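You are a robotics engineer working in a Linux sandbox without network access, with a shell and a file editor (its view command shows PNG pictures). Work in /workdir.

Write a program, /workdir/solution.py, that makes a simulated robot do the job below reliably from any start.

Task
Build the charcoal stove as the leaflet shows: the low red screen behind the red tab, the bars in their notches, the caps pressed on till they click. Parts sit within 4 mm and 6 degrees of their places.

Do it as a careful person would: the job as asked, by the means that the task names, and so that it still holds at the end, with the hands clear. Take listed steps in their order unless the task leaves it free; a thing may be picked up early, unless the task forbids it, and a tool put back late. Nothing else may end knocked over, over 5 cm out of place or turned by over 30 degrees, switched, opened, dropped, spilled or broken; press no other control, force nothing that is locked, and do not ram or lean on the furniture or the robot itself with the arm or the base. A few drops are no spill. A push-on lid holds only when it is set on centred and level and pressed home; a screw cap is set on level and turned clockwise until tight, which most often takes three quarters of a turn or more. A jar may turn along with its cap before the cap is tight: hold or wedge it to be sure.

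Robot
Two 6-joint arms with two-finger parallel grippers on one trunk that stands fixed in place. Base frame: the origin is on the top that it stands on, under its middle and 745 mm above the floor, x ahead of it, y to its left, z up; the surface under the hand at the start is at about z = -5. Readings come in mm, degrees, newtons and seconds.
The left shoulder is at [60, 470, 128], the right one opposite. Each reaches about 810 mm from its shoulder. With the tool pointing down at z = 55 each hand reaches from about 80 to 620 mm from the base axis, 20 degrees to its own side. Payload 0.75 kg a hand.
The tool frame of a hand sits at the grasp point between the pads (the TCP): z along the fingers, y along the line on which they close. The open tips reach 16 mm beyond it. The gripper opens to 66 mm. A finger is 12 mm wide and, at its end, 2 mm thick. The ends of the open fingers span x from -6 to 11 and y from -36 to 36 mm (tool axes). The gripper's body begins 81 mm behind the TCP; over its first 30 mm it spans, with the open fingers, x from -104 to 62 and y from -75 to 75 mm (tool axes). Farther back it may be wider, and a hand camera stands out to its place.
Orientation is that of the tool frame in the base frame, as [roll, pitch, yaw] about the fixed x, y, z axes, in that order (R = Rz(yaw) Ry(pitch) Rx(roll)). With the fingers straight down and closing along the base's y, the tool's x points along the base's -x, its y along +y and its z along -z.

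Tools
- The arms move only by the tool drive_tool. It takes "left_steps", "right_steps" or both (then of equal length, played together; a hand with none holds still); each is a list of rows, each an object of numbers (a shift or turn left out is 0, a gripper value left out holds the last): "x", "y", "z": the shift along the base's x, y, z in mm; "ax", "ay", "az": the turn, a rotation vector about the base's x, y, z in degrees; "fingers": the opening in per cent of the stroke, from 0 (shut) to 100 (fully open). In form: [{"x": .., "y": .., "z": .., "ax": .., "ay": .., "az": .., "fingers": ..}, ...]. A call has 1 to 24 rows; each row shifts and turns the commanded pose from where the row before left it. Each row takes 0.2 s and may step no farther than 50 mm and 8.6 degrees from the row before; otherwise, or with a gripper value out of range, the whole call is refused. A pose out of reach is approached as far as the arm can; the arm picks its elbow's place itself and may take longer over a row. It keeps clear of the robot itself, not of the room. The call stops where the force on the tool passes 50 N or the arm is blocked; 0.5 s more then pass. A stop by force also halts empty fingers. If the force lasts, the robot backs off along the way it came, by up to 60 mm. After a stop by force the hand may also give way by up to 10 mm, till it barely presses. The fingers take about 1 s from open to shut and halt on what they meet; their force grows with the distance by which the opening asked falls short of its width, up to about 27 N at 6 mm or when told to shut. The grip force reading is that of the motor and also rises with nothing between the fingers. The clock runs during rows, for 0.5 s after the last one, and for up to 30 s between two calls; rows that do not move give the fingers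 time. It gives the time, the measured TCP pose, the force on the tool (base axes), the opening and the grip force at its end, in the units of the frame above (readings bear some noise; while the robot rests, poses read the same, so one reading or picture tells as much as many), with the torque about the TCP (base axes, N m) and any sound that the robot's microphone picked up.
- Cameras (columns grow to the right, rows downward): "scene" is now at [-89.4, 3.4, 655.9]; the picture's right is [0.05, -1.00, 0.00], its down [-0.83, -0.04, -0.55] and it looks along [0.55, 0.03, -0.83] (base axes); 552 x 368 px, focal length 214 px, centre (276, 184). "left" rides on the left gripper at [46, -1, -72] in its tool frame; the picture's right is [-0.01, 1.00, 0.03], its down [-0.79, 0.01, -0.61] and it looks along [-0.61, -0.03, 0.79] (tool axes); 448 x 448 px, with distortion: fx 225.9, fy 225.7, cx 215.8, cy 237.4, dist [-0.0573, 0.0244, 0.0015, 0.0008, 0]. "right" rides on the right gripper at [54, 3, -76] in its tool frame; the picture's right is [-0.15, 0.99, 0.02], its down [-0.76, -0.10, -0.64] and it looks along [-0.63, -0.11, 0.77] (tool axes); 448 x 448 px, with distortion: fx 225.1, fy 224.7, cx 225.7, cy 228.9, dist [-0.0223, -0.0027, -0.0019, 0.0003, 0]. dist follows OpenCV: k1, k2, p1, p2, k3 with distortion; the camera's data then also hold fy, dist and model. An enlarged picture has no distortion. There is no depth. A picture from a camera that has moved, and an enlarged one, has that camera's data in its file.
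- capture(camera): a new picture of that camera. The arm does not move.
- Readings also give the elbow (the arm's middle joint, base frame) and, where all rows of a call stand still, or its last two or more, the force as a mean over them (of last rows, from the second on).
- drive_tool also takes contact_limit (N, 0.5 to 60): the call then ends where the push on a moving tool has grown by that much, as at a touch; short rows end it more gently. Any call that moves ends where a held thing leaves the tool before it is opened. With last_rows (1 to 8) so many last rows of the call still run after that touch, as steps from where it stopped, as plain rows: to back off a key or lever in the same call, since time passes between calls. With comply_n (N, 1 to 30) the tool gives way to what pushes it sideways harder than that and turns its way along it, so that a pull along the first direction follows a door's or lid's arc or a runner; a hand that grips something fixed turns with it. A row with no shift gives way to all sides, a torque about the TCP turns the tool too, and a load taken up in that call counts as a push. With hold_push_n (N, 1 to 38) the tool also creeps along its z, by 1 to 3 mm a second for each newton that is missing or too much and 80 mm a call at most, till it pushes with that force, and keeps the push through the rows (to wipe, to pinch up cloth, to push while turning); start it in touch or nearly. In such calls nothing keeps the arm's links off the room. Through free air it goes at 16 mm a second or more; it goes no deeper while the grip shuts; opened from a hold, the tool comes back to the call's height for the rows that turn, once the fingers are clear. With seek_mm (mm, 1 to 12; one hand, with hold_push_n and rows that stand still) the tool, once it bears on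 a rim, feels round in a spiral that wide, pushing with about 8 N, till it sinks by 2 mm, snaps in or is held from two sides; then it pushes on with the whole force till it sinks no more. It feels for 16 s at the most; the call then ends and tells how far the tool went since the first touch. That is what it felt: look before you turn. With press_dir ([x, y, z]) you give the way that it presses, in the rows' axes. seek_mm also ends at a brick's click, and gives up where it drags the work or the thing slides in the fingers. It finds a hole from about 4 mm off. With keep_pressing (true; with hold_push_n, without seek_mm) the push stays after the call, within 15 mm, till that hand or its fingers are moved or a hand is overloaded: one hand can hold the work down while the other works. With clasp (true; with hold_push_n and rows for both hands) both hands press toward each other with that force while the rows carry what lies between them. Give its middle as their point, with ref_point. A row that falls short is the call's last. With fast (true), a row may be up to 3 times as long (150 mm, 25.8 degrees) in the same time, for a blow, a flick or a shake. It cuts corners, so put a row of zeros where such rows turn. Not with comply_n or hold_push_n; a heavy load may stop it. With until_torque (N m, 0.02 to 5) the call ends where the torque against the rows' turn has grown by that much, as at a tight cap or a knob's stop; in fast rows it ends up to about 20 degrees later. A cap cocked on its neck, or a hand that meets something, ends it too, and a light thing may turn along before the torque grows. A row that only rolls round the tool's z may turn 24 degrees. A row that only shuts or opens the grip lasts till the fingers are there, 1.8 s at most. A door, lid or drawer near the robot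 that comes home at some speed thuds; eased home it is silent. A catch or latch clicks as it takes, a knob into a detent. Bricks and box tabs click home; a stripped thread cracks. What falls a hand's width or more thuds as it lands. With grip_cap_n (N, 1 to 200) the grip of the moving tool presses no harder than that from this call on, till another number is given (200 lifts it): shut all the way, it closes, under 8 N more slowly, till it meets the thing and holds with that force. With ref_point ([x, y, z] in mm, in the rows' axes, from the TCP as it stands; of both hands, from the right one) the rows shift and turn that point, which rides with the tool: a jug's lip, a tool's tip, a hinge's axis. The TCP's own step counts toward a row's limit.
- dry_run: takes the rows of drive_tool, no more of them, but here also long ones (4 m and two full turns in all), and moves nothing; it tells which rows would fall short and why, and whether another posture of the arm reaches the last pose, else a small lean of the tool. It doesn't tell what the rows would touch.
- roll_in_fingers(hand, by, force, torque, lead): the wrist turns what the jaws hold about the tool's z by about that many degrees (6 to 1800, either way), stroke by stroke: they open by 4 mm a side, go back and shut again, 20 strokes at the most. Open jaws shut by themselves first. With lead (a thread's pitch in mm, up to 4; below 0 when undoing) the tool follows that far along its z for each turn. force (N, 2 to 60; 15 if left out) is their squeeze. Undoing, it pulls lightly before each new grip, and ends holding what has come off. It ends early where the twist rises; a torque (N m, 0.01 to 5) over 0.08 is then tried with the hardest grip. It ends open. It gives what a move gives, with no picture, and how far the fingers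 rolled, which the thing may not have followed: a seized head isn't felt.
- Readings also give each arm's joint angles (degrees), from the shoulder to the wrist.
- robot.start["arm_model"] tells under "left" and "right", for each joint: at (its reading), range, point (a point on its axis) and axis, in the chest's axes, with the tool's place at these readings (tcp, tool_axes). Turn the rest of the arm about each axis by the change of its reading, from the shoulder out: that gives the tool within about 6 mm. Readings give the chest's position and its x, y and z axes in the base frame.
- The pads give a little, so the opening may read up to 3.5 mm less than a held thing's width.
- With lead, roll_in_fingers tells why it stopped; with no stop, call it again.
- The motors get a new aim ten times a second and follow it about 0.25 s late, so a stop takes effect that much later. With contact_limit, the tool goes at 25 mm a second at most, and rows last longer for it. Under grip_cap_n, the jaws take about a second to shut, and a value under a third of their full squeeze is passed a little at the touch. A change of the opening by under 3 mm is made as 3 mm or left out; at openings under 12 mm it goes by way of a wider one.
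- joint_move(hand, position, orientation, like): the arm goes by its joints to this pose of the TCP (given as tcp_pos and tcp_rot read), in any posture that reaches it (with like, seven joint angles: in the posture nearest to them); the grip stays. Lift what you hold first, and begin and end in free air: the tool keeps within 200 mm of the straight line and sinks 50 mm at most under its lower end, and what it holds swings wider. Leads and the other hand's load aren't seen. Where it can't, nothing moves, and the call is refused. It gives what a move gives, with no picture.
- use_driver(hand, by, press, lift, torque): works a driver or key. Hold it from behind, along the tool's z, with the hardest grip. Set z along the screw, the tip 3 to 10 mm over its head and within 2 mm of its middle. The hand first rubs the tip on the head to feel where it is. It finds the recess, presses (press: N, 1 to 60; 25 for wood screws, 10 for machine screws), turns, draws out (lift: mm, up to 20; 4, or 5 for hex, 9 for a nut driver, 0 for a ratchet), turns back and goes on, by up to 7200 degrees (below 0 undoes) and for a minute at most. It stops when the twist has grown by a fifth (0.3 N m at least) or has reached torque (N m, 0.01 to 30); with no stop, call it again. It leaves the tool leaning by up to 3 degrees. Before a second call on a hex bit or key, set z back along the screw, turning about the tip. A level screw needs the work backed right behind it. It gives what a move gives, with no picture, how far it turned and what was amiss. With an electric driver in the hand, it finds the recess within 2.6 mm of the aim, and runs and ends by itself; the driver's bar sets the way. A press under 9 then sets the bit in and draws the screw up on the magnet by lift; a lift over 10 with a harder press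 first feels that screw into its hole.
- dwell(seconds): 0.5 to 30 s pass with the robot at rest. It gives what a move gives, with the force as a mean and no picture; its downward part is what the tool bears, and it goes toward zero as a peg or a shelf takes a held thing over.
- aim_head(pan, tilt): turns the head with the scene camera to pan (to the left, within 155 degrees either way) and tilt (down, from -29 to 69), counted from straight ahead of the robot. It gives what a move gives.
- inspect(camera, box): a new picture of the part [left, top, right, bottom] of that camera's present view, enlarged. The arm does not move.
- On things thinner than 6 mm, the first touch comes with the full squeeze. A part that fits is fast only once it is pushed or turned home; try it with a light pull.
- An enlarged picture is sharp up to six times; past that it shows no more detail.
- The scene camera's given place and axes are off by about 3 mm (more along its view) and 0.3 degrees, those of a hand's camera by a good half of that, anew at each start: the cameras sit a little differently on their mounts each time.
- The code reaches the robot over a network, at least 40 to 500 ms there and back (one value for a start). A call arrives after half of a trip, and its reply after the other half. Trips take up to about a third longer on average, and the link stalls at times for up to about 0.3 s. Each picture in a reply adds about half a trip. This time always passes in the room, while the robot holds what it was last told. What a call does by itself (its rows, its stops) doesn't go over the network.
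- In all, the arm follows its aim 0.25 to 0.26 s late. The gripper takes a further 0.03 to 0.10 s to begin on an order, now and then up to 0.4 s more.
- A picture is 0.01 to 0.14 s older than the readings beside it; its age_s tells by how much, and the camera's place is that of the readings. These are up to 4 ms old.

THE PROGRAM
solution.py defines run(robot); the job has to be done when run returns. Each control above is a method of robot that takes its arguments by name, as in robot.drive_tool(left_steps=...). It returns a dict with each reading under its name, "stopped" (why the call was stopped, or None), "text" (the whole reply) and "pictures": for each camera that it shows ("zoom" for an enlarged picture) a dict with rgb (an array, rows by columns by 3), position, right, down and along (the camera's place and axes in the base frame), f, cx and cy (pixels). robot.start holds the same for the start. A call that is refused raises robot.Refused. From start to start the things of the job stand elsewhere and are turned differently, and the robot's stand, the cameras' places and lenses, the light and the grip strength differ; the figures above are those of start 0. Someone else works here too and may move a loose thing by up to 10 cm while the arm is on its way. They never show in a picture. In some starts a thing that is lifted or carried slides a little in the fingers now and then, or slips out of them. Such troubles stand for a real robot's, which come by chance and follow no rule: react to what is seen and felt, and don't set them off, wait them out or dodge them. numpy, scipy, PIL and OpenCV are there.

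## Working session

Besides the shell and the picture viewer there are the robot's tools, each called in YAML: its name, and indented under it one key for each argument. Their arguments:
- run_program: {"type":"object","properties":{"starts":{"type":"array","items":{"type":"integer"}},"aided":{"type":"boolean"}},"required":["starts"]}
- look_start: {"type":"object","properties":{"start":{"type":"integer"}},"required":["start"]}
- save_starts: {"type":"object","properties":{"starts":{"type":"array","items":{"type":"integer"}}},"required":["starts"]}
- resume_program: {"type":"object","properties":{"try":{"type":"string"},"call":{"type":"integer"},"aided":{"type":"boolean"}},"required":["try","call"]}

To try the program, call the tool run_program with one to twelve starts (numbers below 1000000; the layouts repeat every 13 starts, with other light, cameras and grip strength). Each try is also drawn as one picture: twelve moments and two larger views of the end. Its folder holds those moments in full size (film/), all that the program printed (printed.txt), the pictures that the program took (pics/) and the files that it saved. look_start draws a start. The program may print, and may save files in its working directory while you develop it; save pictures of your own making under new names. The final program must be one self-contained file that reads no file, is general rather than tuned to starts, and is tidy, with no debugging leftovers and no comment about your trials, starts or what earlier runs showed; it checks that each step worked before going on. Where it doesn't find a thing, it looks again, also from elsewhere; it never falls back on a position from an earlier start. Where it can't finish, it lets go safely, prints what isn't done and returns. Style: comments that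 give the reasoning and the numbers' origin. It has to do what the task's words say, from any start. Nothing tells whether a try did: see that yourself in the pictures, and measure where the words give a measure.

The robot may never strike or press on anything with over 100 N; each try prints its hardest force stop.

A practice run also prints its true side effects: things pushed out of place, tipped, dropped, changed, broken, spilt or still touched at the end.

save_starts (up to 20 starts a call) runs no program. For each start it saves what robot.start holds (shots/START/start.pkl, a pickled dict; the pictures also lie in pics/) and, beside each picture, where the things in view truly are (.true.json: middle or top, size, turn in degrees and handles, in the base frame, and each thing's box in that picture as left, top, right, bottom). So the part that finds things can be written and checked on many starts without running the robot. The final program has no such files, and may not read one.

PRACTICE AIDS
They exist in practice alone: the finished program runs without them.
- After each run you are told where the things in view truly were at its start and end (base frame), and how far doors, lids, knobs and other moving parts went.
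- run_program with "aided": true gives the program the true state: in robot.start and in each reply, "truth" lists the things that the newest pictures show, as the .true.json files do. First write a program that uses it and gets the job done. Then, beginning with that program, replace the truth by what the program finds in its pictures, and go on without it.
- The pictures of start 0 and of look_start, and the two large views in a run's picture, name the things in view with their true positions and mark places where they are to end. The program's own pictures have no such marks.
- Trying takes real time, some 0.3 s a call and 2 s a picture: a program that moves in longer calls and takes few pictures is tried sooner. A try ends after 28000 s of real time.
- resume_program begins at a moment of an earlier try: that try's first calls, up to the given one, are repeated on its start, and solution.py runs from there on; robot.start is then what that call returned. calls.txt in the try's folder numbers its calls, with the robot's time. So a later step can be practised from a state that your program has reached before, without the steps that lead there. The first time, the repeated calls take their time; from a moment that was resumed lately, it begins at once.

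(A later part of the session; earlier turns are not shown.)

```bash
cd /workdir && wc -l src/*.py && df -h . | tail -1
```

```text
   142 src/a_geom.py
   181 src/b_shapes.py
    81 src/c_belief.py
   291 src/d_arm.py
   322 src/e_vision.py
   212 src/f_find.py
   246 src/g_motion.py
   278 src/h_shop.py
   354 src/i_build.py
  2107 total
/dev/vda        252G   53G   29G  65% /
```

```bash
cd /workdir && cat src/i_build.py
```

```text
# ----------------------------------------------------------------------------
# Building
# ----------------------------------------------------------------------------
LEAN = [0, 0, 0, 0.6, 0.6, 0]  # the doubt in a seated post's pose; its socket lets it lean by 2 degrees at most


class Builder(Workshop):
    def __init__(self, robot):
        super().__init__(robot)
        self.mishaps = collections.Counter()  # by arm and grasp
        self.clicked = set()  # the seats of the caps that were heard to click
        self.presses = collections.Counter()  # by seat

    def vacant(self):
        """The seats that are still to be filled, and can be."""
        return [seat for seat in self.seats if not (seat.part or seat in self.clicked or self.shut_in(seat))]

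    def loose(self, *shapes):
        return [part for part in self.parts(*shapes) if all(seat.part is not part for seat in self.seats)]

    def unclicked(self):
        return [seat for seat in self.seats if seat.shape is CAP and seat.part and seat not in self.clicked]

    # ---- choosing part, hand and grasp

    def way_stations(self, shape):
        """Places where a part can be left for another hand or grasp."""
        if shape in SCREENS:  # a screen stands only in grooves
            return [Place("way station", shape, seat.value, self.base, seat.entry) for seat in self.vacant() if seat.shape in SCREENS
                    and all(norm((part.pose - seat.pose)[:2, 3]) > 30 for part in self.parts(*SCREENS))]
        room, view, stations = self.room(self.arms[0]), self.overview, []

        def drawback(p):  # both hands reach best in front of the robot, and the table should look bare
            patch = view.pixels(apply(self.table.pose, p + spots(range(-30, 31, 6), range(-30, 31, 6), [0])))
            return norm((p - 150 * X) * [1, 2, 0]) - 300 * view.at(view.masks["plain"], patch).mean()

        grid = sorted(spots(range(90, 420, 30), range(-150, 151, 30), [0]), key=drawback)
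        for rest in shape.rests:
            upright = rest[2, 2] > 0.5
            for yaw in np.arange(0, 360 / (shape.symmetry if upright else 1), 45):
                R = turn(Z * yaw) @ rest
                points = shape.skin * self.k @ R.T
                chosen = []
                for p in np.array(grid) - Z * points[:, 2].min():
                    if (len(chosen) < (3 if upright else 1) and all(norm(p - other) > 55 for other in chosen)
                            and room.gap(apply(self.table.pose, p + points)) > 30):
                        chosen.append(p)
                stations += [Place("way station", shape, pose(p, R), self.table, 0.0) for p in chosen]
        return stations

    def depth_of(self, part):
        """How far the part has to rise to be free of what is round it."""
        room, points = self.room(self.arms[0], part), apply(part.pose, part.shape.skin * self.k)
        least = 16 if part.shape is POST or part.shape in SCREENS else 0  # holders and rack
        return max([least] + [h + 2 for h in range(0, 130, 2) if room.gap(points + Z * h) < 1])

    def plan(self, seat):
        """The next move toward filling the seat. What has strayed is taken first, before it gets in the way."""
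        for part in self.loose(*set(KIT) - {seat.shape}):
            if box_distance(seat.shape.bulk * self.k, apply(inv(seat.pose) @ part.pose, part.shape.surface * self.k)).min() < 0.3:
                seat = next(iter(self.way_stations(part.shape)), seat)  # it lies across the seat and is cleared away
        loose, stations = self.loose(seat.shape), self.way_stations(seat.shape)
        for stray in [part for part in loose if part in self.strays] + [None]:
            parts = [stray] if stray else [part for part in loose if part not in self.strays]
            starts = [Place("old place", part.shape, part.value, part.parent, self.depth_of(part), part) for part in parts]
            planner = Planner(seat.shape, self.arms, lambda arm, part: self.room(arm, part or stray), self.mishaps)
            move = starts and planner.first_move(starts, stations, seat)
            if move:
                log("plan", seat.name, "->", move.end.name, move.arm.side, move.start.pose[:3, 3].round(), move.start.entry, move.end_hold.grasp.point, move.end_hold.grasp.tilt, move.end_hold.grasp.bite, move.end_hold.grasp.slack, move.cost)  #DBG
                return move
        raise Trouble(f"no {seat.shape.name} is {'within reach' if loose else 'found'}")

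    # ---- picking up

    def pick(self, arm, place, hold):
        sight, belief, part, width = self.sight, self.belief, place.part, hold.grasp.width * self.k
        self.travel(arm, part.pose @ hold.back)
        if arm.opening < STROKE - 5:
            arm.fingers(STROKE)
        belief.loosen(part, [2, 2, 0.3, 2 if part.shape in SCREENS else 0.2, 0.2, 4 if part.shape is POST else 1])
        before = part.pose  #DBG
        if not sight.fit([sight.look(arm.camera, sight.outline(part), 15)], [part], 0.6 if part in self.strays else 0.7):
            raise Trouble(f"the {part.shape.name} is not where it was")
        log("seen", offset(before, part.pose).round(1), vs_truth(self, part))  #DBG
        arm.fingers(width + hold.grasp.slack)
        grip, way = part.pose @ hold.tool, unit((part.pose @ (hold.back - hold.tool))[:3, 3])
        arm.straight(part.pose @ hold.back, shifted(grip, 20 * way))
        arm.approach(grip, 12 * way, 1.8, tries=3)
        if arm.miss(grip) > 5:
            raise Trouble(f"the fingers do not get round the {part.shape.name}")
        arm.fingers(0)
        log("grip", arm.opening, width, arm.reading[arm.side + "_grasp_force"], offset(grip, arm.pose))  #DBG
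        if not width - 4.5 < arm.opening < width + 2.5:
            raise Trouble(f"the fingers missed the {part.shape.name}")
        # The pads centre the part and square it with themselves.
        d = offset(grip, arm.pose) * [1, 0, 1, 0, 1, 0]
        place.value, part.value, part.parent, arm.load = part.value, inv(nudged(hold.tool, d)), arm, part
        belief.reset(part, [1.5, 1.2, 1.5, 1, 2, 1], about=inv(part.value) @ pose(10 * Z))
        if part.shape is BAR:
            self.drag_out(arm)

    def drag_out(self, arm):
        """A bar that has slid under the plate or a screen is dragged out by the shortest clear way."""
        bar, room = arm.load, self.room(arm)
        spine = apply(bar.pose, spots(range(-115, 116), [0], [12]) * self.k)
        stove = [self.base] + [seat.part for seat in self.seats if seat.part]

        def gap(shift):
            q = arm.solve(shifted(arm.pose, shift))
            return -np.inf if q is None else min(0, *room.gaps(q, arm.opening))

        ways = [flat_pose(0, 0, 0, yaw_of(bar.pose) + yaw)[:3, 0] for yaw in (0, 90, 180, 270)]
        for distance in range(0, 240, 10):
            ways = [way for way in ways if gap(way * distance) >= gap(0) - 3]
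            for way in ways:
                if not any(blocked(t.shape.boxes * self.k, apply(inv(t.pose), spine + way * distance), 1e5 * Z, 0).any() for t in stove):
                    if distance:
                        arm.straight(shifted(arm.pose, way * (distance + 8)), step=8, touching=True)
                    return
        raise Trouble("a bar is caught under the stove")

    # ---- putting in

    def above(self, arm, place, hold, height):
        """The tool's pose with its load so high over the place, turned as the hold has it."""
        held = arm.load.value
        return shifted(self.seated_pose(place.pose @ hold.tool @ held, place) @ inv(held), Z * height)

    def eye_up(self, arm, place):
        """See how the load sits in the fingers, and how the hand stands to the stove. Returns the corners' heights."""
        sight, belief, part = self.sight, self.belief, arm.load
        views = sight.close_ups(part, place)
        was = part.value  #DBG
        guides = [seat.part for seat in self.neighbours(place)]
        if place.parent in guides:
            belief.loosen(place.parent, LEAN)
        sight.fit(views, [self.base] + guides, 0.55)
        # Between the pads a part can slide two ways and pivot. Most edges of a long part
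        # still match after a slide along it, so a middling match is tried with more doubt.
        before, best, after = belief.save(), 0.4, None
        for doubt in (1, 3, 7):
            belief.loosen(part, [3 * doubt, 0.2, 3 * doubt, 0.3, 4 * min(doubt, 3), 0.3], about=inv(part.value) @ pose(10 * Z))
            if quality := sight.fit(views, [part], best + 0.05):
                best, after = quality, belief.save()
            belief.restore(before)
            if best > 0.87:
                break
        if not after:
            raise Trouble(f"the {part.shape.name} is not seen in the hand")
        belief.restore(after)
        log("inhand", offset(inv(was), inv(part.value)).round(1), round(best, 2), "misfit", self.misfit(part, place)[[0, 3]].ravel(), vs_truth(self, part))  #DBG
        return self.misfit(part, place)[:, 2]

    def enter(self, arm, place, hold):
        """Bring the load over the place and thread it into what guides it."""
        above = functools.partial(self.above, arm, place, hold)
        arm.straight(shifted(arm.pose, Z * (self.depth_of(arm.load) + 16)), step=8, touching=True)
        self.travel(arm, above(place.entry + 20))
        self.eye_up(arm, place)
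        if not place.entry:
            return
        for attempt in range(7):
            aside = turn(Z * 72 * attempt) @ X * (1.2 if attempt > 1 else 0)  # after two misses, feel round
            arm.approach(shifted(above(place.entry + 8), aside), 12 * Z, 1.8)
            arm.straight(shifted(above(max(place.entry - 11, -1)), aside), step=3, touching=True)
            if arm.sound or self.eye_up(arm, place).max() < max(place.entry - 6.5, 4):  # past the chamfers
                return
            arm.straight(shifted(arm.pose, 12 * Z), above(place.entry + 20), step=6)
        raise Trouble(f"the {arm.load.shape.name} does not go in")

    def bear_down(self, arm, forces, done):
        """Press ever harder till it is done, then ease off."""
        for newtons in forces:
            if done() or norm(arm.reading[arm.side + "_force"]) > 40:  # the robot breaks off at 50 N
                break
            arm.press(newtons)
        if newtons > forces[0]:
            arm.press(forces[0] / 2)

    def lower(self, arm, place, hold):
        """Let the load down its guides, stage by stage so that it is straightened before it wedges."""
        part, above = arm.load, functools.partial(self.above, arm, place, hold)

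        def height():
            return self.misfit(part, place)[:, 2].mean()

        for _ in range(8):
            if height() < 18:
                break
            aim = max(height() - 28, 8)
            arm.straight(above(aim), step=5, touching=True)
            if self.eye_up(arm, place).mean() > aim + 7:
                arm.straight(above(height() + 2), step=5, touching=True)
        else:
            raise Trouble(f"the {part.shape.name} is wedged")
        arm.straight(above(-1), step=4, touching=True)
        self.bear_down(arm, (4, 8), lambda: height() < 1.2)

    def thumb(self, seat):
        """Press a cap home. The arm is softest sideways, so the fingertips stand astride the dome that way."""
        cap, astride = seat.part, 14.0

        def tool(arm, tilt, spin):
            x, y, _ = cap.pose[:3, 3] - arm.shoulder
            R = turn(Z * (np.arctan2(y, x) / DEG + spin)) @ DOWN @ turn(Y * tilt)
            corner = TIP * Z - np.clip(40 * R[2, 0], -5, 5) * X  # of tilted fingers, the lowest one
            return pose(apply(cap.pose, Z * 15 * self.k) - R @ corner, R)

        def cost(way):
            (arm, tilt, spin), T = way, tool(*way)
            room = self.room(arm, cap)
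            posture = max(strain(arm, P) + room.risk(P, astride) for P in (T, shifted(T, 25 * Z)))
            return posture + (tilt / 20) ** 2 + (spin / 40) ** 2 + self.mishaps[way]

        self.presses[seat] += 1
        way = min(itertools.product(self.arms, range(-48, 13, 12), range(-90, 91, 30)), key=cost)
        arm = way[0]
        log("thumb", arm.side, way[1:], cost(way))  #DBG
        if cost(way) == np.inf:
            raise Trouble(f"the {seat.name} is out of reach")
        self.travel(arm, shifted(tool(*way), 25 * Z))
        self.belief.loosen(cap, [1, 1, 1.5, 0, 0, 0])
        views = self.sight.close_ups(cap)
        debug_cap(self, seat, views)  #DBG
        seen = self.sight.fit(views, [cap, seat.parent])
        # Sounds are told only for the time of a move, so a click can be missed. Till it clicks, a cap stands 1 mm proud.
        if self.presses[seat] > 1 and seen and self.misfit(cap, seat)[:, 2].mean() < 0.3:
            self.clicked.add(seat)
        arm.fingers(astride)
        arm.approach(shifted(tool(*way), 10 * Z), 12 * Z, 2)
        arm.sound = None
        arm.straight(tool(*way), step=4, touching=True)
        touch = arm.pose
        forces = range(8, 25 if seat in self.clicked else 65, 5)  # one that clicked as it was set on is only made sure of
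        self.bear_down(arm, forces, lambda: arm.sound or (abs(arm.pose - touch)[:3, 3] > [8, 8, 4]).any())  # or it slips off
        arm.straight(shifted(arm.pose, 25 * Z))
        self.note_sound(arm, seat)
        self.mishaps[way] += 3 * (seat not in self.clicked)

    def note_sound(self, arm, seat):
        """A cap clicks as it goes home, and pops if it is pulled loose again."""
        if arm.sound == "pop":
            self.clicked.discard(seat)
        elif arm.sound:
            self.clicked.add(seat)

    def let_go(self, arm, hold):
        """Open the fingers and draw them back the way they came."""
        part, arm.load = arm.load, None
        if part:
            part.value, part.parent = inv(self.table.pose) @ part.pose, self.table
            self.belief.reset(part, 1)
        arm.fingers(hold.grasp.width * self.k + hold.grasp.slack)
        arm.straight(arm.pose @ inv(hold.tool) @ hold.back)

    def put(self, arm, place, hold):
        part = arm.load
        self.enter(arm, place, hold)
        with contextlib.suppress(Trouble):  # what wedges slides home once it is let go; pulling would lift the posts
            self.lower(arm, place, hold)
        self.let_go(arm, hold)
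        part.value, part.parent = inv(place.parent.pose) @ self.seated_pose(part.pose, place), place.parent
        self.belief.unsettle(part)
        seen = self.sight.fit(self.sight.close_ups(part), [part])
        log("placed", seen, self.misfit(part, place)[[0, 3]].ravel(), arm.sound, vs_truth(self, part))  #DBG
        self.note_sound(arm, place)
        if seen and place.parent is self.table:
            self.settle(part)
        elif seen and self.sits(part, place) or place in self.clicked:
            self.snap(part, place)
        else:
            raise Trouble(f"the {part.shape.name} does not sit right")

    def set_down(self, arm):
        """The last resort: lower the load onto whatever is under it."""
        room, T = self.room(arm), arm.pose
        while (q := arm.solve(shifted(T, -3 * Z))) is not None and min(room.gaps(q, arm.opening)) > 0:
            T = shifted(T, -3 * Z)
        arm.straight(T, step=5, touching=True)

    # ---- the whole job

    def carry_out(self, move):
        """Make a move. However it ends, the hand is empty afterwards."""
        arm, grasp = move.arm, move.end_hold.grasp
        arm.sound = None
        try:
            self.pick(arm, move.start, move.start_hold)
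            held = arm.opening
            for _ in range(2):
                try:
                    return self.put(arm, move.end, move.end_hold)
                except Trouble as trouble:
                    if not arm.load or arm.opening < 0.7 * held:
                        raise
                    print("Trying again:", trouble)
                    self.mishaps[arm, grasp] += 1
            self.put(arm, move.start, move.start_hold)
            raise Trouble(f"the {move.end.shape.name} had to be put back")
        except Trouble:
            self.mishaps[arm, grasp] += 0.5
            if arm.load and arm.opening > 1:
                with contextlib.suppress(Trouble):
                    self.set_down(arm)
            self.let_go(arm, move.start_hold)
            self.note_sound(arm, move.end)
            raise

    def build(self):
        """Fill the seats in their order. Stock is taken at first, after every setback, and at the end."""
        origin, setbacks = None, collections.Counter()
        for _ in range(25):
            try:
                self.take_stock(origin)
                unpressed = [seat for seat in self.unclicked() if self.presses[seat] < 4]
                if not unpressed + self.vacant():
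                    return
                for seat in unpressed + self.vacant():
                    for _ in range(6):  # way stations and second tries included
                        if not seat.part:
                            move = self.plan(seat)
                            origin = move.start
                            self.carry_out(move)
                            origin = None
                    if not seat.part:
                        raise Trouble(f"the {seat.name} does not get to its seat")
                    if seat.shape is CAP:
                        self.thumb(seat)
            except Trouble as trouble:
                setbacks[str(trouble), len(self.vacant())] += 1
                if max(setbacks.values()) == 4:  # the same trouble at the same step
                    raise
                print("Setback:", trouble)

    def undone(self):
        if not self.seats:
            return ["the whole stove"]
        return [seat.name for seat in self.seats if not seat.part] + [f"{seat.name} (no click heard)" for seat in self.unclicked()]


def run(robot):
    robot = Spy(robot)  #DBG
    builder = Builder(robot)
    try:
        builder.prepare()
        checkpoint(builder, "prep")  #DBG
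        builder.build()
    except (Trouble, robot.Refused) as trouble:
        print("Giving up:", trouble)
    for arm in builder.arms:
        with contextlib.suppress(Trouble, robot.Refused):
            builder.park(arm)
    undone = builder.undone()
    print("Not done: " + ", ".join(undone) if undone else "The stove is built.")
```

```bash
cd /workdir && cat src/h_shop.py
```

```text
# ----------------------------------------------------------------------------
# The workshop: what is where
# ----------------------------------------------------------------------------
KIT = {GRATE: 2, POST: 4, TALL_SCREEN: 1, NOTCHED_SCREEN: 2, LOW_SCREEN: 1, BAR: 3, CAP: 4}


def around(point, reach):
    return np.array([point - reach, point + reach])


class Workshop:
    def __init__(self, robot):
        self.belief = Belief()
        self.arms = [Arm(robot, side, self.belief) for side in ("left", "right")]
        self.sight = Sight(robot, self.belief, self.arms)
        self.table = self.belief.reset(Thing(None, flat_pose(0, 0, -5)), [0, 0, 5, 0, 0, 0])
        self.base = self.overview = None
        self.seats, self.strays, self.backdrops = [], set(), {}

    @property
    def k(self):
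        return self.sight.k

    def room(self, arm, without=None):
        return Room(self.sight, self.table, arm, without)

    def parts(self, *shapes):
        return [thing for thing in self.sight.things if thing.shape in shapes]

    # ---- getting about

    def park(self, arm):
        if abs(arm.q - arm.parked).max() > 5:
            arm.follow(self.room(arm).route(arm.parked))
            arm.fingers(STROKE)
            self.belief.loosen(arm.slop, 6 * arm.SLOP)  # the arm is calibrated for working postures, not for this one

    def travel(self, arm, T):
        for other in self.arms:
            if other is not arm:
                self.park(other)
        goal = arm.solve(T)
        if goal is None:
            raise Trouble(f"the {arm.side} hand cannot reach that far")
        arm.follow(self.room(arm).route(goal))

    def vantages(self, arm, point):
        """Readings, in random order, at which the hand's camera looks at the point from free air; near ones come first."""
        room, random = self.room(arm), self.sight.random
        sight_line = turn(Y * -17) @ Z  # the middle of what the fingers never hide
        for distance in np.r_[random.uniform(220, 330, 400), random.uniform(330, 500, 400)]:
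            R = turn(np.r_[random.normal(0, 22, 2), 0]) @ turn(Z * random.uniform(-180, 180)) @ DOWN
            q = arm.solve(pose(point - R @ (arm.camera.value[:3, 3] + sight_line * distance), R), spare=10)
            if q is not None and q[0] < 85 and arm.outreach(q) < 590 and (R @ sight_line)[2] < -0.65 and room.margins(q).min() > 28:
                yield q

    # ---- getting to know the room

    def survey(self):
        """Wide views, from the head first and then from the resting hands."""
        for arm in self.arms:
            self.park(arm)
        self.overview = self.sight.survey(self.sight.head, np.vstack([spots([x], [-450, 720], [z]) for x, z in ((-20, 0), (650, 150))]))
        yield self.overview
        for arm in self.arms:
            yield self.sight.survey(arm.camera, spots([80, 520], [-250, 330], [0, 150]))

    def find_kit(self, view):
        """Look for everything where it waits in a kit that is laid out."""
        sight, belief, find = self.sight, self.belief, Finder(self.sight, view, self.table).find
        self.base = find([BASE], flat_pose(0, 0, PLATE_TOP), scales=(0.93, 1.0, 1.07))
        if not self.base:
            return False
        belief.loosen(self.base, np.multiply([6, 6, 0.3, 0, 0, 0.3], 1 if view is self.overview else 6))
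        k = self.k
        find(LEAFLETS, pose(R=turn(Y * 30)), around(self.base.pose[:3, 3] + 200 * X, [80, 200, 0]), range(-24, 25, 2), least=0.4)
        board = find([BOARD], pose(), yaws=range(-60, 60, 2), least=0.35)
        if board:
            for y in HOLDERS:
                post = belief.reset(Thing(POST, board.value @ flat_pose(0, y * k, BOARD_TOP * k), self.table), [2.5, 2.5, 0.3, 0.3, 0.3, 3])
                if sight.fit([view], [post], 0.35, only=[post]):
                    sight.things.append(post)
            for shape, x, z, reach in ((CAP, -100, BOARD_TOP, [100, 150, 0]), (BAR, -190, RAIL_TOP, 85)):
                for _ in range(KIT[shape]):
                    find([shape], flat_pose(0, 0, z * k), around(apply(board.pose, x * k * X), reach))
        racked = flat_pose(0, 0, RACK_FLOOR * k)
        low = find([LOW_SCREEN], racked)
        for shape in (NOTCHED_SCREEN, NOTCHED_SCREEN, TALL_SCREEN) if low else ():  # they stand side by side
            find([shape], racked, around(low.pose[:3, 3], 150), yaw_of(low.pose) + np.arange(-6, 7, 2), least=0.4)
        for _ in range(KIT[GRATE]):
            find([GRATE], pose())
        return True

    def calibrate(self, arm, marks):
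        """Look at known things, each time from where the arm's pose is least sure."""

        def doubt(q):
            levers = arm.levers(q)
            i = np.concatenate([self.belief.index[unknown] for unknown in levers])
            v, w = np.hsplit(np.vstack(list(levers.values())), 2)
            lever = np.c_[v + np.cross(w, arm.pose_at(q)[:3, 3]), 300 * w]
            return np.trace(lever.T @ self.belief.cov[np.ix_(i, i)] @ lever)

        choices = [(tuple(q), mark) for mark in marks for q in itertools.islice(self.vantages(arm, mark.pose[:3, 3]), 25)]
        before = self.belief.save()
        for least in (0.75, 0.7, 0.6):  # a true match meets about nine tenths of the edges
            seen = missed = 0
            while choices and seen < 8 and missed < 4:
                # The base comes first and often: its many edges are matched even while the arm is degrees off.
                q, mark = max(choices, key=lambda c: (c[1] is self.base or seen in (2, 4, 5), doubt(np.array(c[0]))))
                choices.remove((q, mark))
                with contextlib.suppress(Trouble):
                    self.travel(arm, arm.pose_at(np.array(q)))
                    view = self.sight.look(arm.camera, self.sight.outline(mark), 40)
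                    matched = self.sight.best_fit([view], marks, least, 6 if seen < 4 else 2) > 0
                    seen, missed = seen + matched, missed + (not matched)
                log("calib", arm.side, seen, missed, np.round(q), arm.offsets.value, self.k, self.table.pose[2, 3], self.base.pose[:3, 3])  #DBG
            self.park(arm)
            if seen >= 6:
                return
            self.belief.restore(before)  # a false match early on makes the later views fail
        raise Trouble(f"the {arm.side} hand's camera does not recognise the kit")

    def refit(self, thing, only=None):
        """Match a thing afresh in the overview, so that its pose hangs together with that camera's errors."""
        self.belief.reset(thing, [0, 0, 0, 2.5 if thing.shape in SCREENS else 0.05, 0.05, 0])
        self.belief.loosen(thing, [9, 9, 0.2, 0, 0, 1.5], about=pose(R=thing.pose[:3, :3].T))
        self.sight.fit([self.overview], [thing], 0.35, only)

    def prepare(self):
        if not any(self.find_kit(view) for _ in range(2) for view in self.survey()):
            raise Trouble("the stove's base is not found")
        marks = self.parts(BASE, GRATE, BAR)
        for mark in marks[1:]:
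            self.refit(mark)
        self.sight.fit([self.sight.look(self.sight.head, self.sight.outline(self.base), 2)], [self.base])
        for arm in self.arms:
            self.calibrate(arm, marks)
        for thing in self.sight.things:  # the head camera is now known better, and with it all that it saw
            if thing not in marks:
                self.refit(thing, only=[thing])
        self.lay_out_seats()

    def lay_out_seats(self):
        """The parts' places on the base, in the leaflet's order."""
        sides = {"back": (1, 0), "left": (0, 1), "right": (0, -1), "front": (-1, 0)}
        posts = {f"{a} {b}": PITCH * np.add(sides[a], sides[b]) for a in ("back", "front") for b in ("left", "right")}
        drop = POST_TOP - SOCKET_TOP
        places = (
            [(side, GRATE, (0, TRAY_MIDDLE * sides[side][1], 0), 0, TRAY_TOP) for side in ("right", "left")]
            + [(corner, POST, (*p, 0), 0, SOCKET_TOP) for corner, p in posts.items()]
            + [(side, shape, (*np.multiply(sides[side], PITCH), SOCKET_TOP), 90 * sides[side][0], drop) for side, shape in (
                ("back", TALL_SCREEN), ("right", NOTCHED_SCREEN), ("left", NOTCHED_SCREEN), ("front", LOW_SCREEN))]
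            + [(row, BAR, (x, 0, SOCKET_TOP + TALL - NOTCH_DEPTH), 90, NOTCH_DEPTH)
               for row, x in zip(("back", "middle", "front"), NOTCHES)]
            + [(corner, CAP, (*p, POST_TOP), 0, PIN_TOP - POST_TOP) for corner, p in posts.items()])
        self.seats = [Place(f"{where} {shape.name}", shape, flat_pose(*np.multiply(p, self.k), yaw), self.base, entry * self.k)
                      for where, shape, p, yaw, entry in places]

    # ---- keeping track

    def seated_pose(self, T, place):
        """Of the poses that a part's symmetry allows at a place, the nearest to T."""
        spin = yaw_of(inv(place.pose) @ T)
        return place.pose @ flat_pose(0, 0, 0, spin - wrap(spin, 360 / place.shape.symmetry))

    def misfit(self, part, place):
        """How far each corner of the part is from where the place has it; at half height, where sight errs least."""
        waist = corners(part.shape.bounds).reshape(4, 2, 3).mean(1) * self.k
        return apply(part.pose, waist) - apply(self.seated_pose(part.pose, place), waist)

    def sits(self, part, seat):
        """Once all the way down, a part is held true by its guides; beside them it would be a centimetre off.

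        Only a bar is free along its length: the task allows 4 mm, of which 1 is left for
        the error of sight. A screen's ends are hidden in the grooves, which fix it that way.
        """
        misfit = self.misfit(part, seat) @ seat.pose[:3, :3]
        along = 3 if part.shape is BAR else 20 if part.shape in SCREENS else 6.5
        return (abs(misfit) < [along, 6.5, 6.5]).all() and misfit[:, 2].mean() < 3 and angle(part.pose[:3, 2], Z) < 15

    def snap(self, part, seat):
        """The guides tell a seated part's pose better than sight does."""
        T = self.seated_pose(part.pose, seat)
        along = offset(T, part.pose)[0] * (part.shape is BAR)
        part.value, part.parent, seat.part = inv(self.base.pose) @ T @ pose(along * X), self.base, part
        self.belief.reset(part, [0.5, 0.5, 0.3, 0.25, 0.25, 0.5])
        for pin in self.seats:  # a post may lean in its socket, and takes its cap's seat along
            if part.shape is POST and pin.name == seat.name.replace(POST.name, CAP.name):
                pin.value, pin.parent = pose(POST_TOP * self.k * Z), part

    def settle(self, part):
        """A part that seems to lie flat on the table does so exactly."""
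        middle = pose(part.shape.bounds.mean(0) * self.k)
        T = part.pose @ middle
        if part.shape is BAR:  # it lies on one of its four like sides; its roll hardly shows
            roll = np.arctan2(T[2, 1], T[2, 2]) / DEG
            T = T @ pose(R=turn(X * (wrap(roll, 90) * (abs(wrap(roll, 90)) > 22) - roll)))
        level = pose(T[:3, 3], T[:3, :3] @ turn(np.cross(T[2, :3].round(), T[2, :3]) / DEG)) @ inv(middle)
        height = apply(level, part.shape.skin * self.k)[:, 2].min() - self.table.pose[2, 3]
        lies = abs(T[2, :3]).max() > np.cos(3 * DEG) and abs(height) < 3.5
        part.value, part.parent = inv(self.table.pose) @ (shifted(level, -height * Z) if lies else T @ inv(middle)), self.table
        self.belief.reset(part, 0.5)

    def neighbours(self, place):
        """The filled seats whose parts guide a part into this place or lie over it."""
        way = apply(place.pose, place.shape.skin * self.k)
        return [seat for seat in self.seats if seat.part and seat is not place
                and box_distance(seat.shape.bulk * self.k, apply(inv(seat.pose), way)).min() < 4]

    def shut_in(self, seat):
        """Whether later parts are in the way, so that pulling at this one would take the stove apart."""
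        return any(self.seats.index(other) > self.seats.index(seat) for other in self.neighbours(seat))

    def recognise(self, views, part):
        """Whether the part is still about where it was. Its pose is changed only if another matches clearly better."""
        hits, total = self.sight.tally(views, [part])
        if total < 100:  # hidden
            return True
        saved = self.belief.save()
        self.belief.unsettle(part)
        moved = self.sight.fit(views, [part], max(0.75, hits / total + 0.12), only=[part])
        if moved:
            self.settle(part)
        else:
            self.belief.restore(saved)
        log("stock", part.shape.name, part.pose[:3, 3], round(total), hits / total, moved, vs_truth(self, part))  #DBG
        return moved or hits > 0.45 * total

    def hunt(self, views, area, hints, backdrops):
        """Search for the missing parts, also at the hints' poses and in the seats. Tells whether any are missing still."""
        for shape, count in KIT.items():
            poses = [hint.pose for hint in hints + self.seats if hint.shape is shape]
            while len(self.parts(shape)) < count:
                T = Hunt(self.sight, views, self.table, shape, backdrops).find(area, poses)
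                if T is None:
                    break
                part = Thing(shape, T)
                self.settle(part)
                self.sight.things.append(part)
                self.strays.add(part)
                log("hunted", part.shape.name, part.pose[:3, 3], part.pose[:3, 2], vs_truth(self, part))  #DBG
        return len(self.parts(*KIT)) < sum(KIT.values())

    def take_stock(self, origin=None):
        """See where all the parts are now, and which seats are filled.

        The part that was to be taken from the origin is sought afresh: shifted by
        a rung or by its own width, a part still matches its old pose fairly well.
        """
        sight, views = self.sight, list(self.survey())
        sight.fit(views, [self.base] + [seat.part for seat in self.seats if seat.part], 0.3)
        debug_stock(self, views, origin and origin.part)  #DBG
        lost = [origin.part, origin] if origin else []
        lost += [part for part in self.parts(*KIT) if part not in lost and not self.recognise(views, part)]
        sight.things = [thing for thing in sight.things if thing not in lost]
        spot = (lost + [self.base])[0].pose[:3, 3] * [1, 1, 0]
        missing = all(self.hunt(views, area, lost, backdrops)
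                      for backdrops in (self.backdrops, {}) for area in (around(spot, 180), WORKTOP))
        if not missing and not self.backdrops:
            self.backdrops = {view.camera: sight.backdrop(view, self.parts(*KIT)) for view in views}
        # What is inside or behind something shows only to a hand that comes over it, and so does a toppled cap's hole.
        toppled = [cap for cap in self.parts(CAP) if angle(cap.pose[:3, 2], Z) > 20]
        sight.things = [thing for thing in sight.things if thing not in toppled]
        lost, missing = lost + toppled, missing or bool(toppled)
        for point, arm in itertools.product([cap.pose[:3, 3] for cap in toppled] + [spot, self.base.pose[:3, 3]], self.arms):
            q = next(self.vantages(arm, point), None) if missing else None
            if q is not None:
                self.travel(arm, arm.pose_at(q))
                views = [self.overview, sight.look(arm.camera, corners(around(point, 180)))]
                missing = self.hunt(views, around(point, 180), lost, {sight.head: self.backdrops.get(sight.head)})
        for seat in self.seats:
            seat.part = None
            for part in self.parts(seat.shape):
                if self.sits(part, seat):
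                    self.snap(part, seat)
```

```bash
cd /workdir && cat exp/ld.py; cat ed.py; cat final.sh mk.sh
```

```text
import sys,types,pickle
def load_src(path):
    src=open(path).read()
    m=types.ModuleType('<run_path>'); sys.modules['<run_path>']=m; m.__dict__['__name__']='<run_path>'
    exec(compile(src,path,'exec'),m.__dict__)
    m.DBG['save']=False; m.DBG['record']=False
    m.log=lambda *a: m._print(*a)
    return m
def relink(m,job):
    by={s.name:s for s in (m.BASE,m.BOARD,m.GRATE,m.POST,m.CAP,m.BAR,*m.SCREENS)}
    for t in list(job.belief.index)+job.seats:
        if getattr(t,'shape',None): t.shape=by.get(t.shape.name,t.shape)
def stock(m,path):
    job,suspect,vs,truths=pickle.load(open(path,'rb')); relink(m,job)
    views=[m.View(*v,job.arms) for v in vs]
    return job,suspect,views,truths
def _p(f): return f if '/' in f or f.endswith('.py') else f'/workdir/src/{f}.py'
def sub(f,a,b,n=1):
    f=_p(f); s=open(f).read(); assert s.count(a)>=1,(f,a); open(f,'w').write(s.replace(a,b,n))
def span(f,a,b,new):
    f=_p(f); s=open(f).read(); i=s.index(a); j=s.index(b,i) if b else len(s); open(f,'w').write(s[:i]+new+s[j:])
#!/bin/bash
cd /workdir; cat src/[a-i]*.py | grep -v '#DBG$' > solution.py; python3 -m py_compile solution.py && wc -l solution.py
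#!/bin/bash
cd /workdir; cat src/[a-i]*.py exp/dbg.py "$@" > solution.py
```

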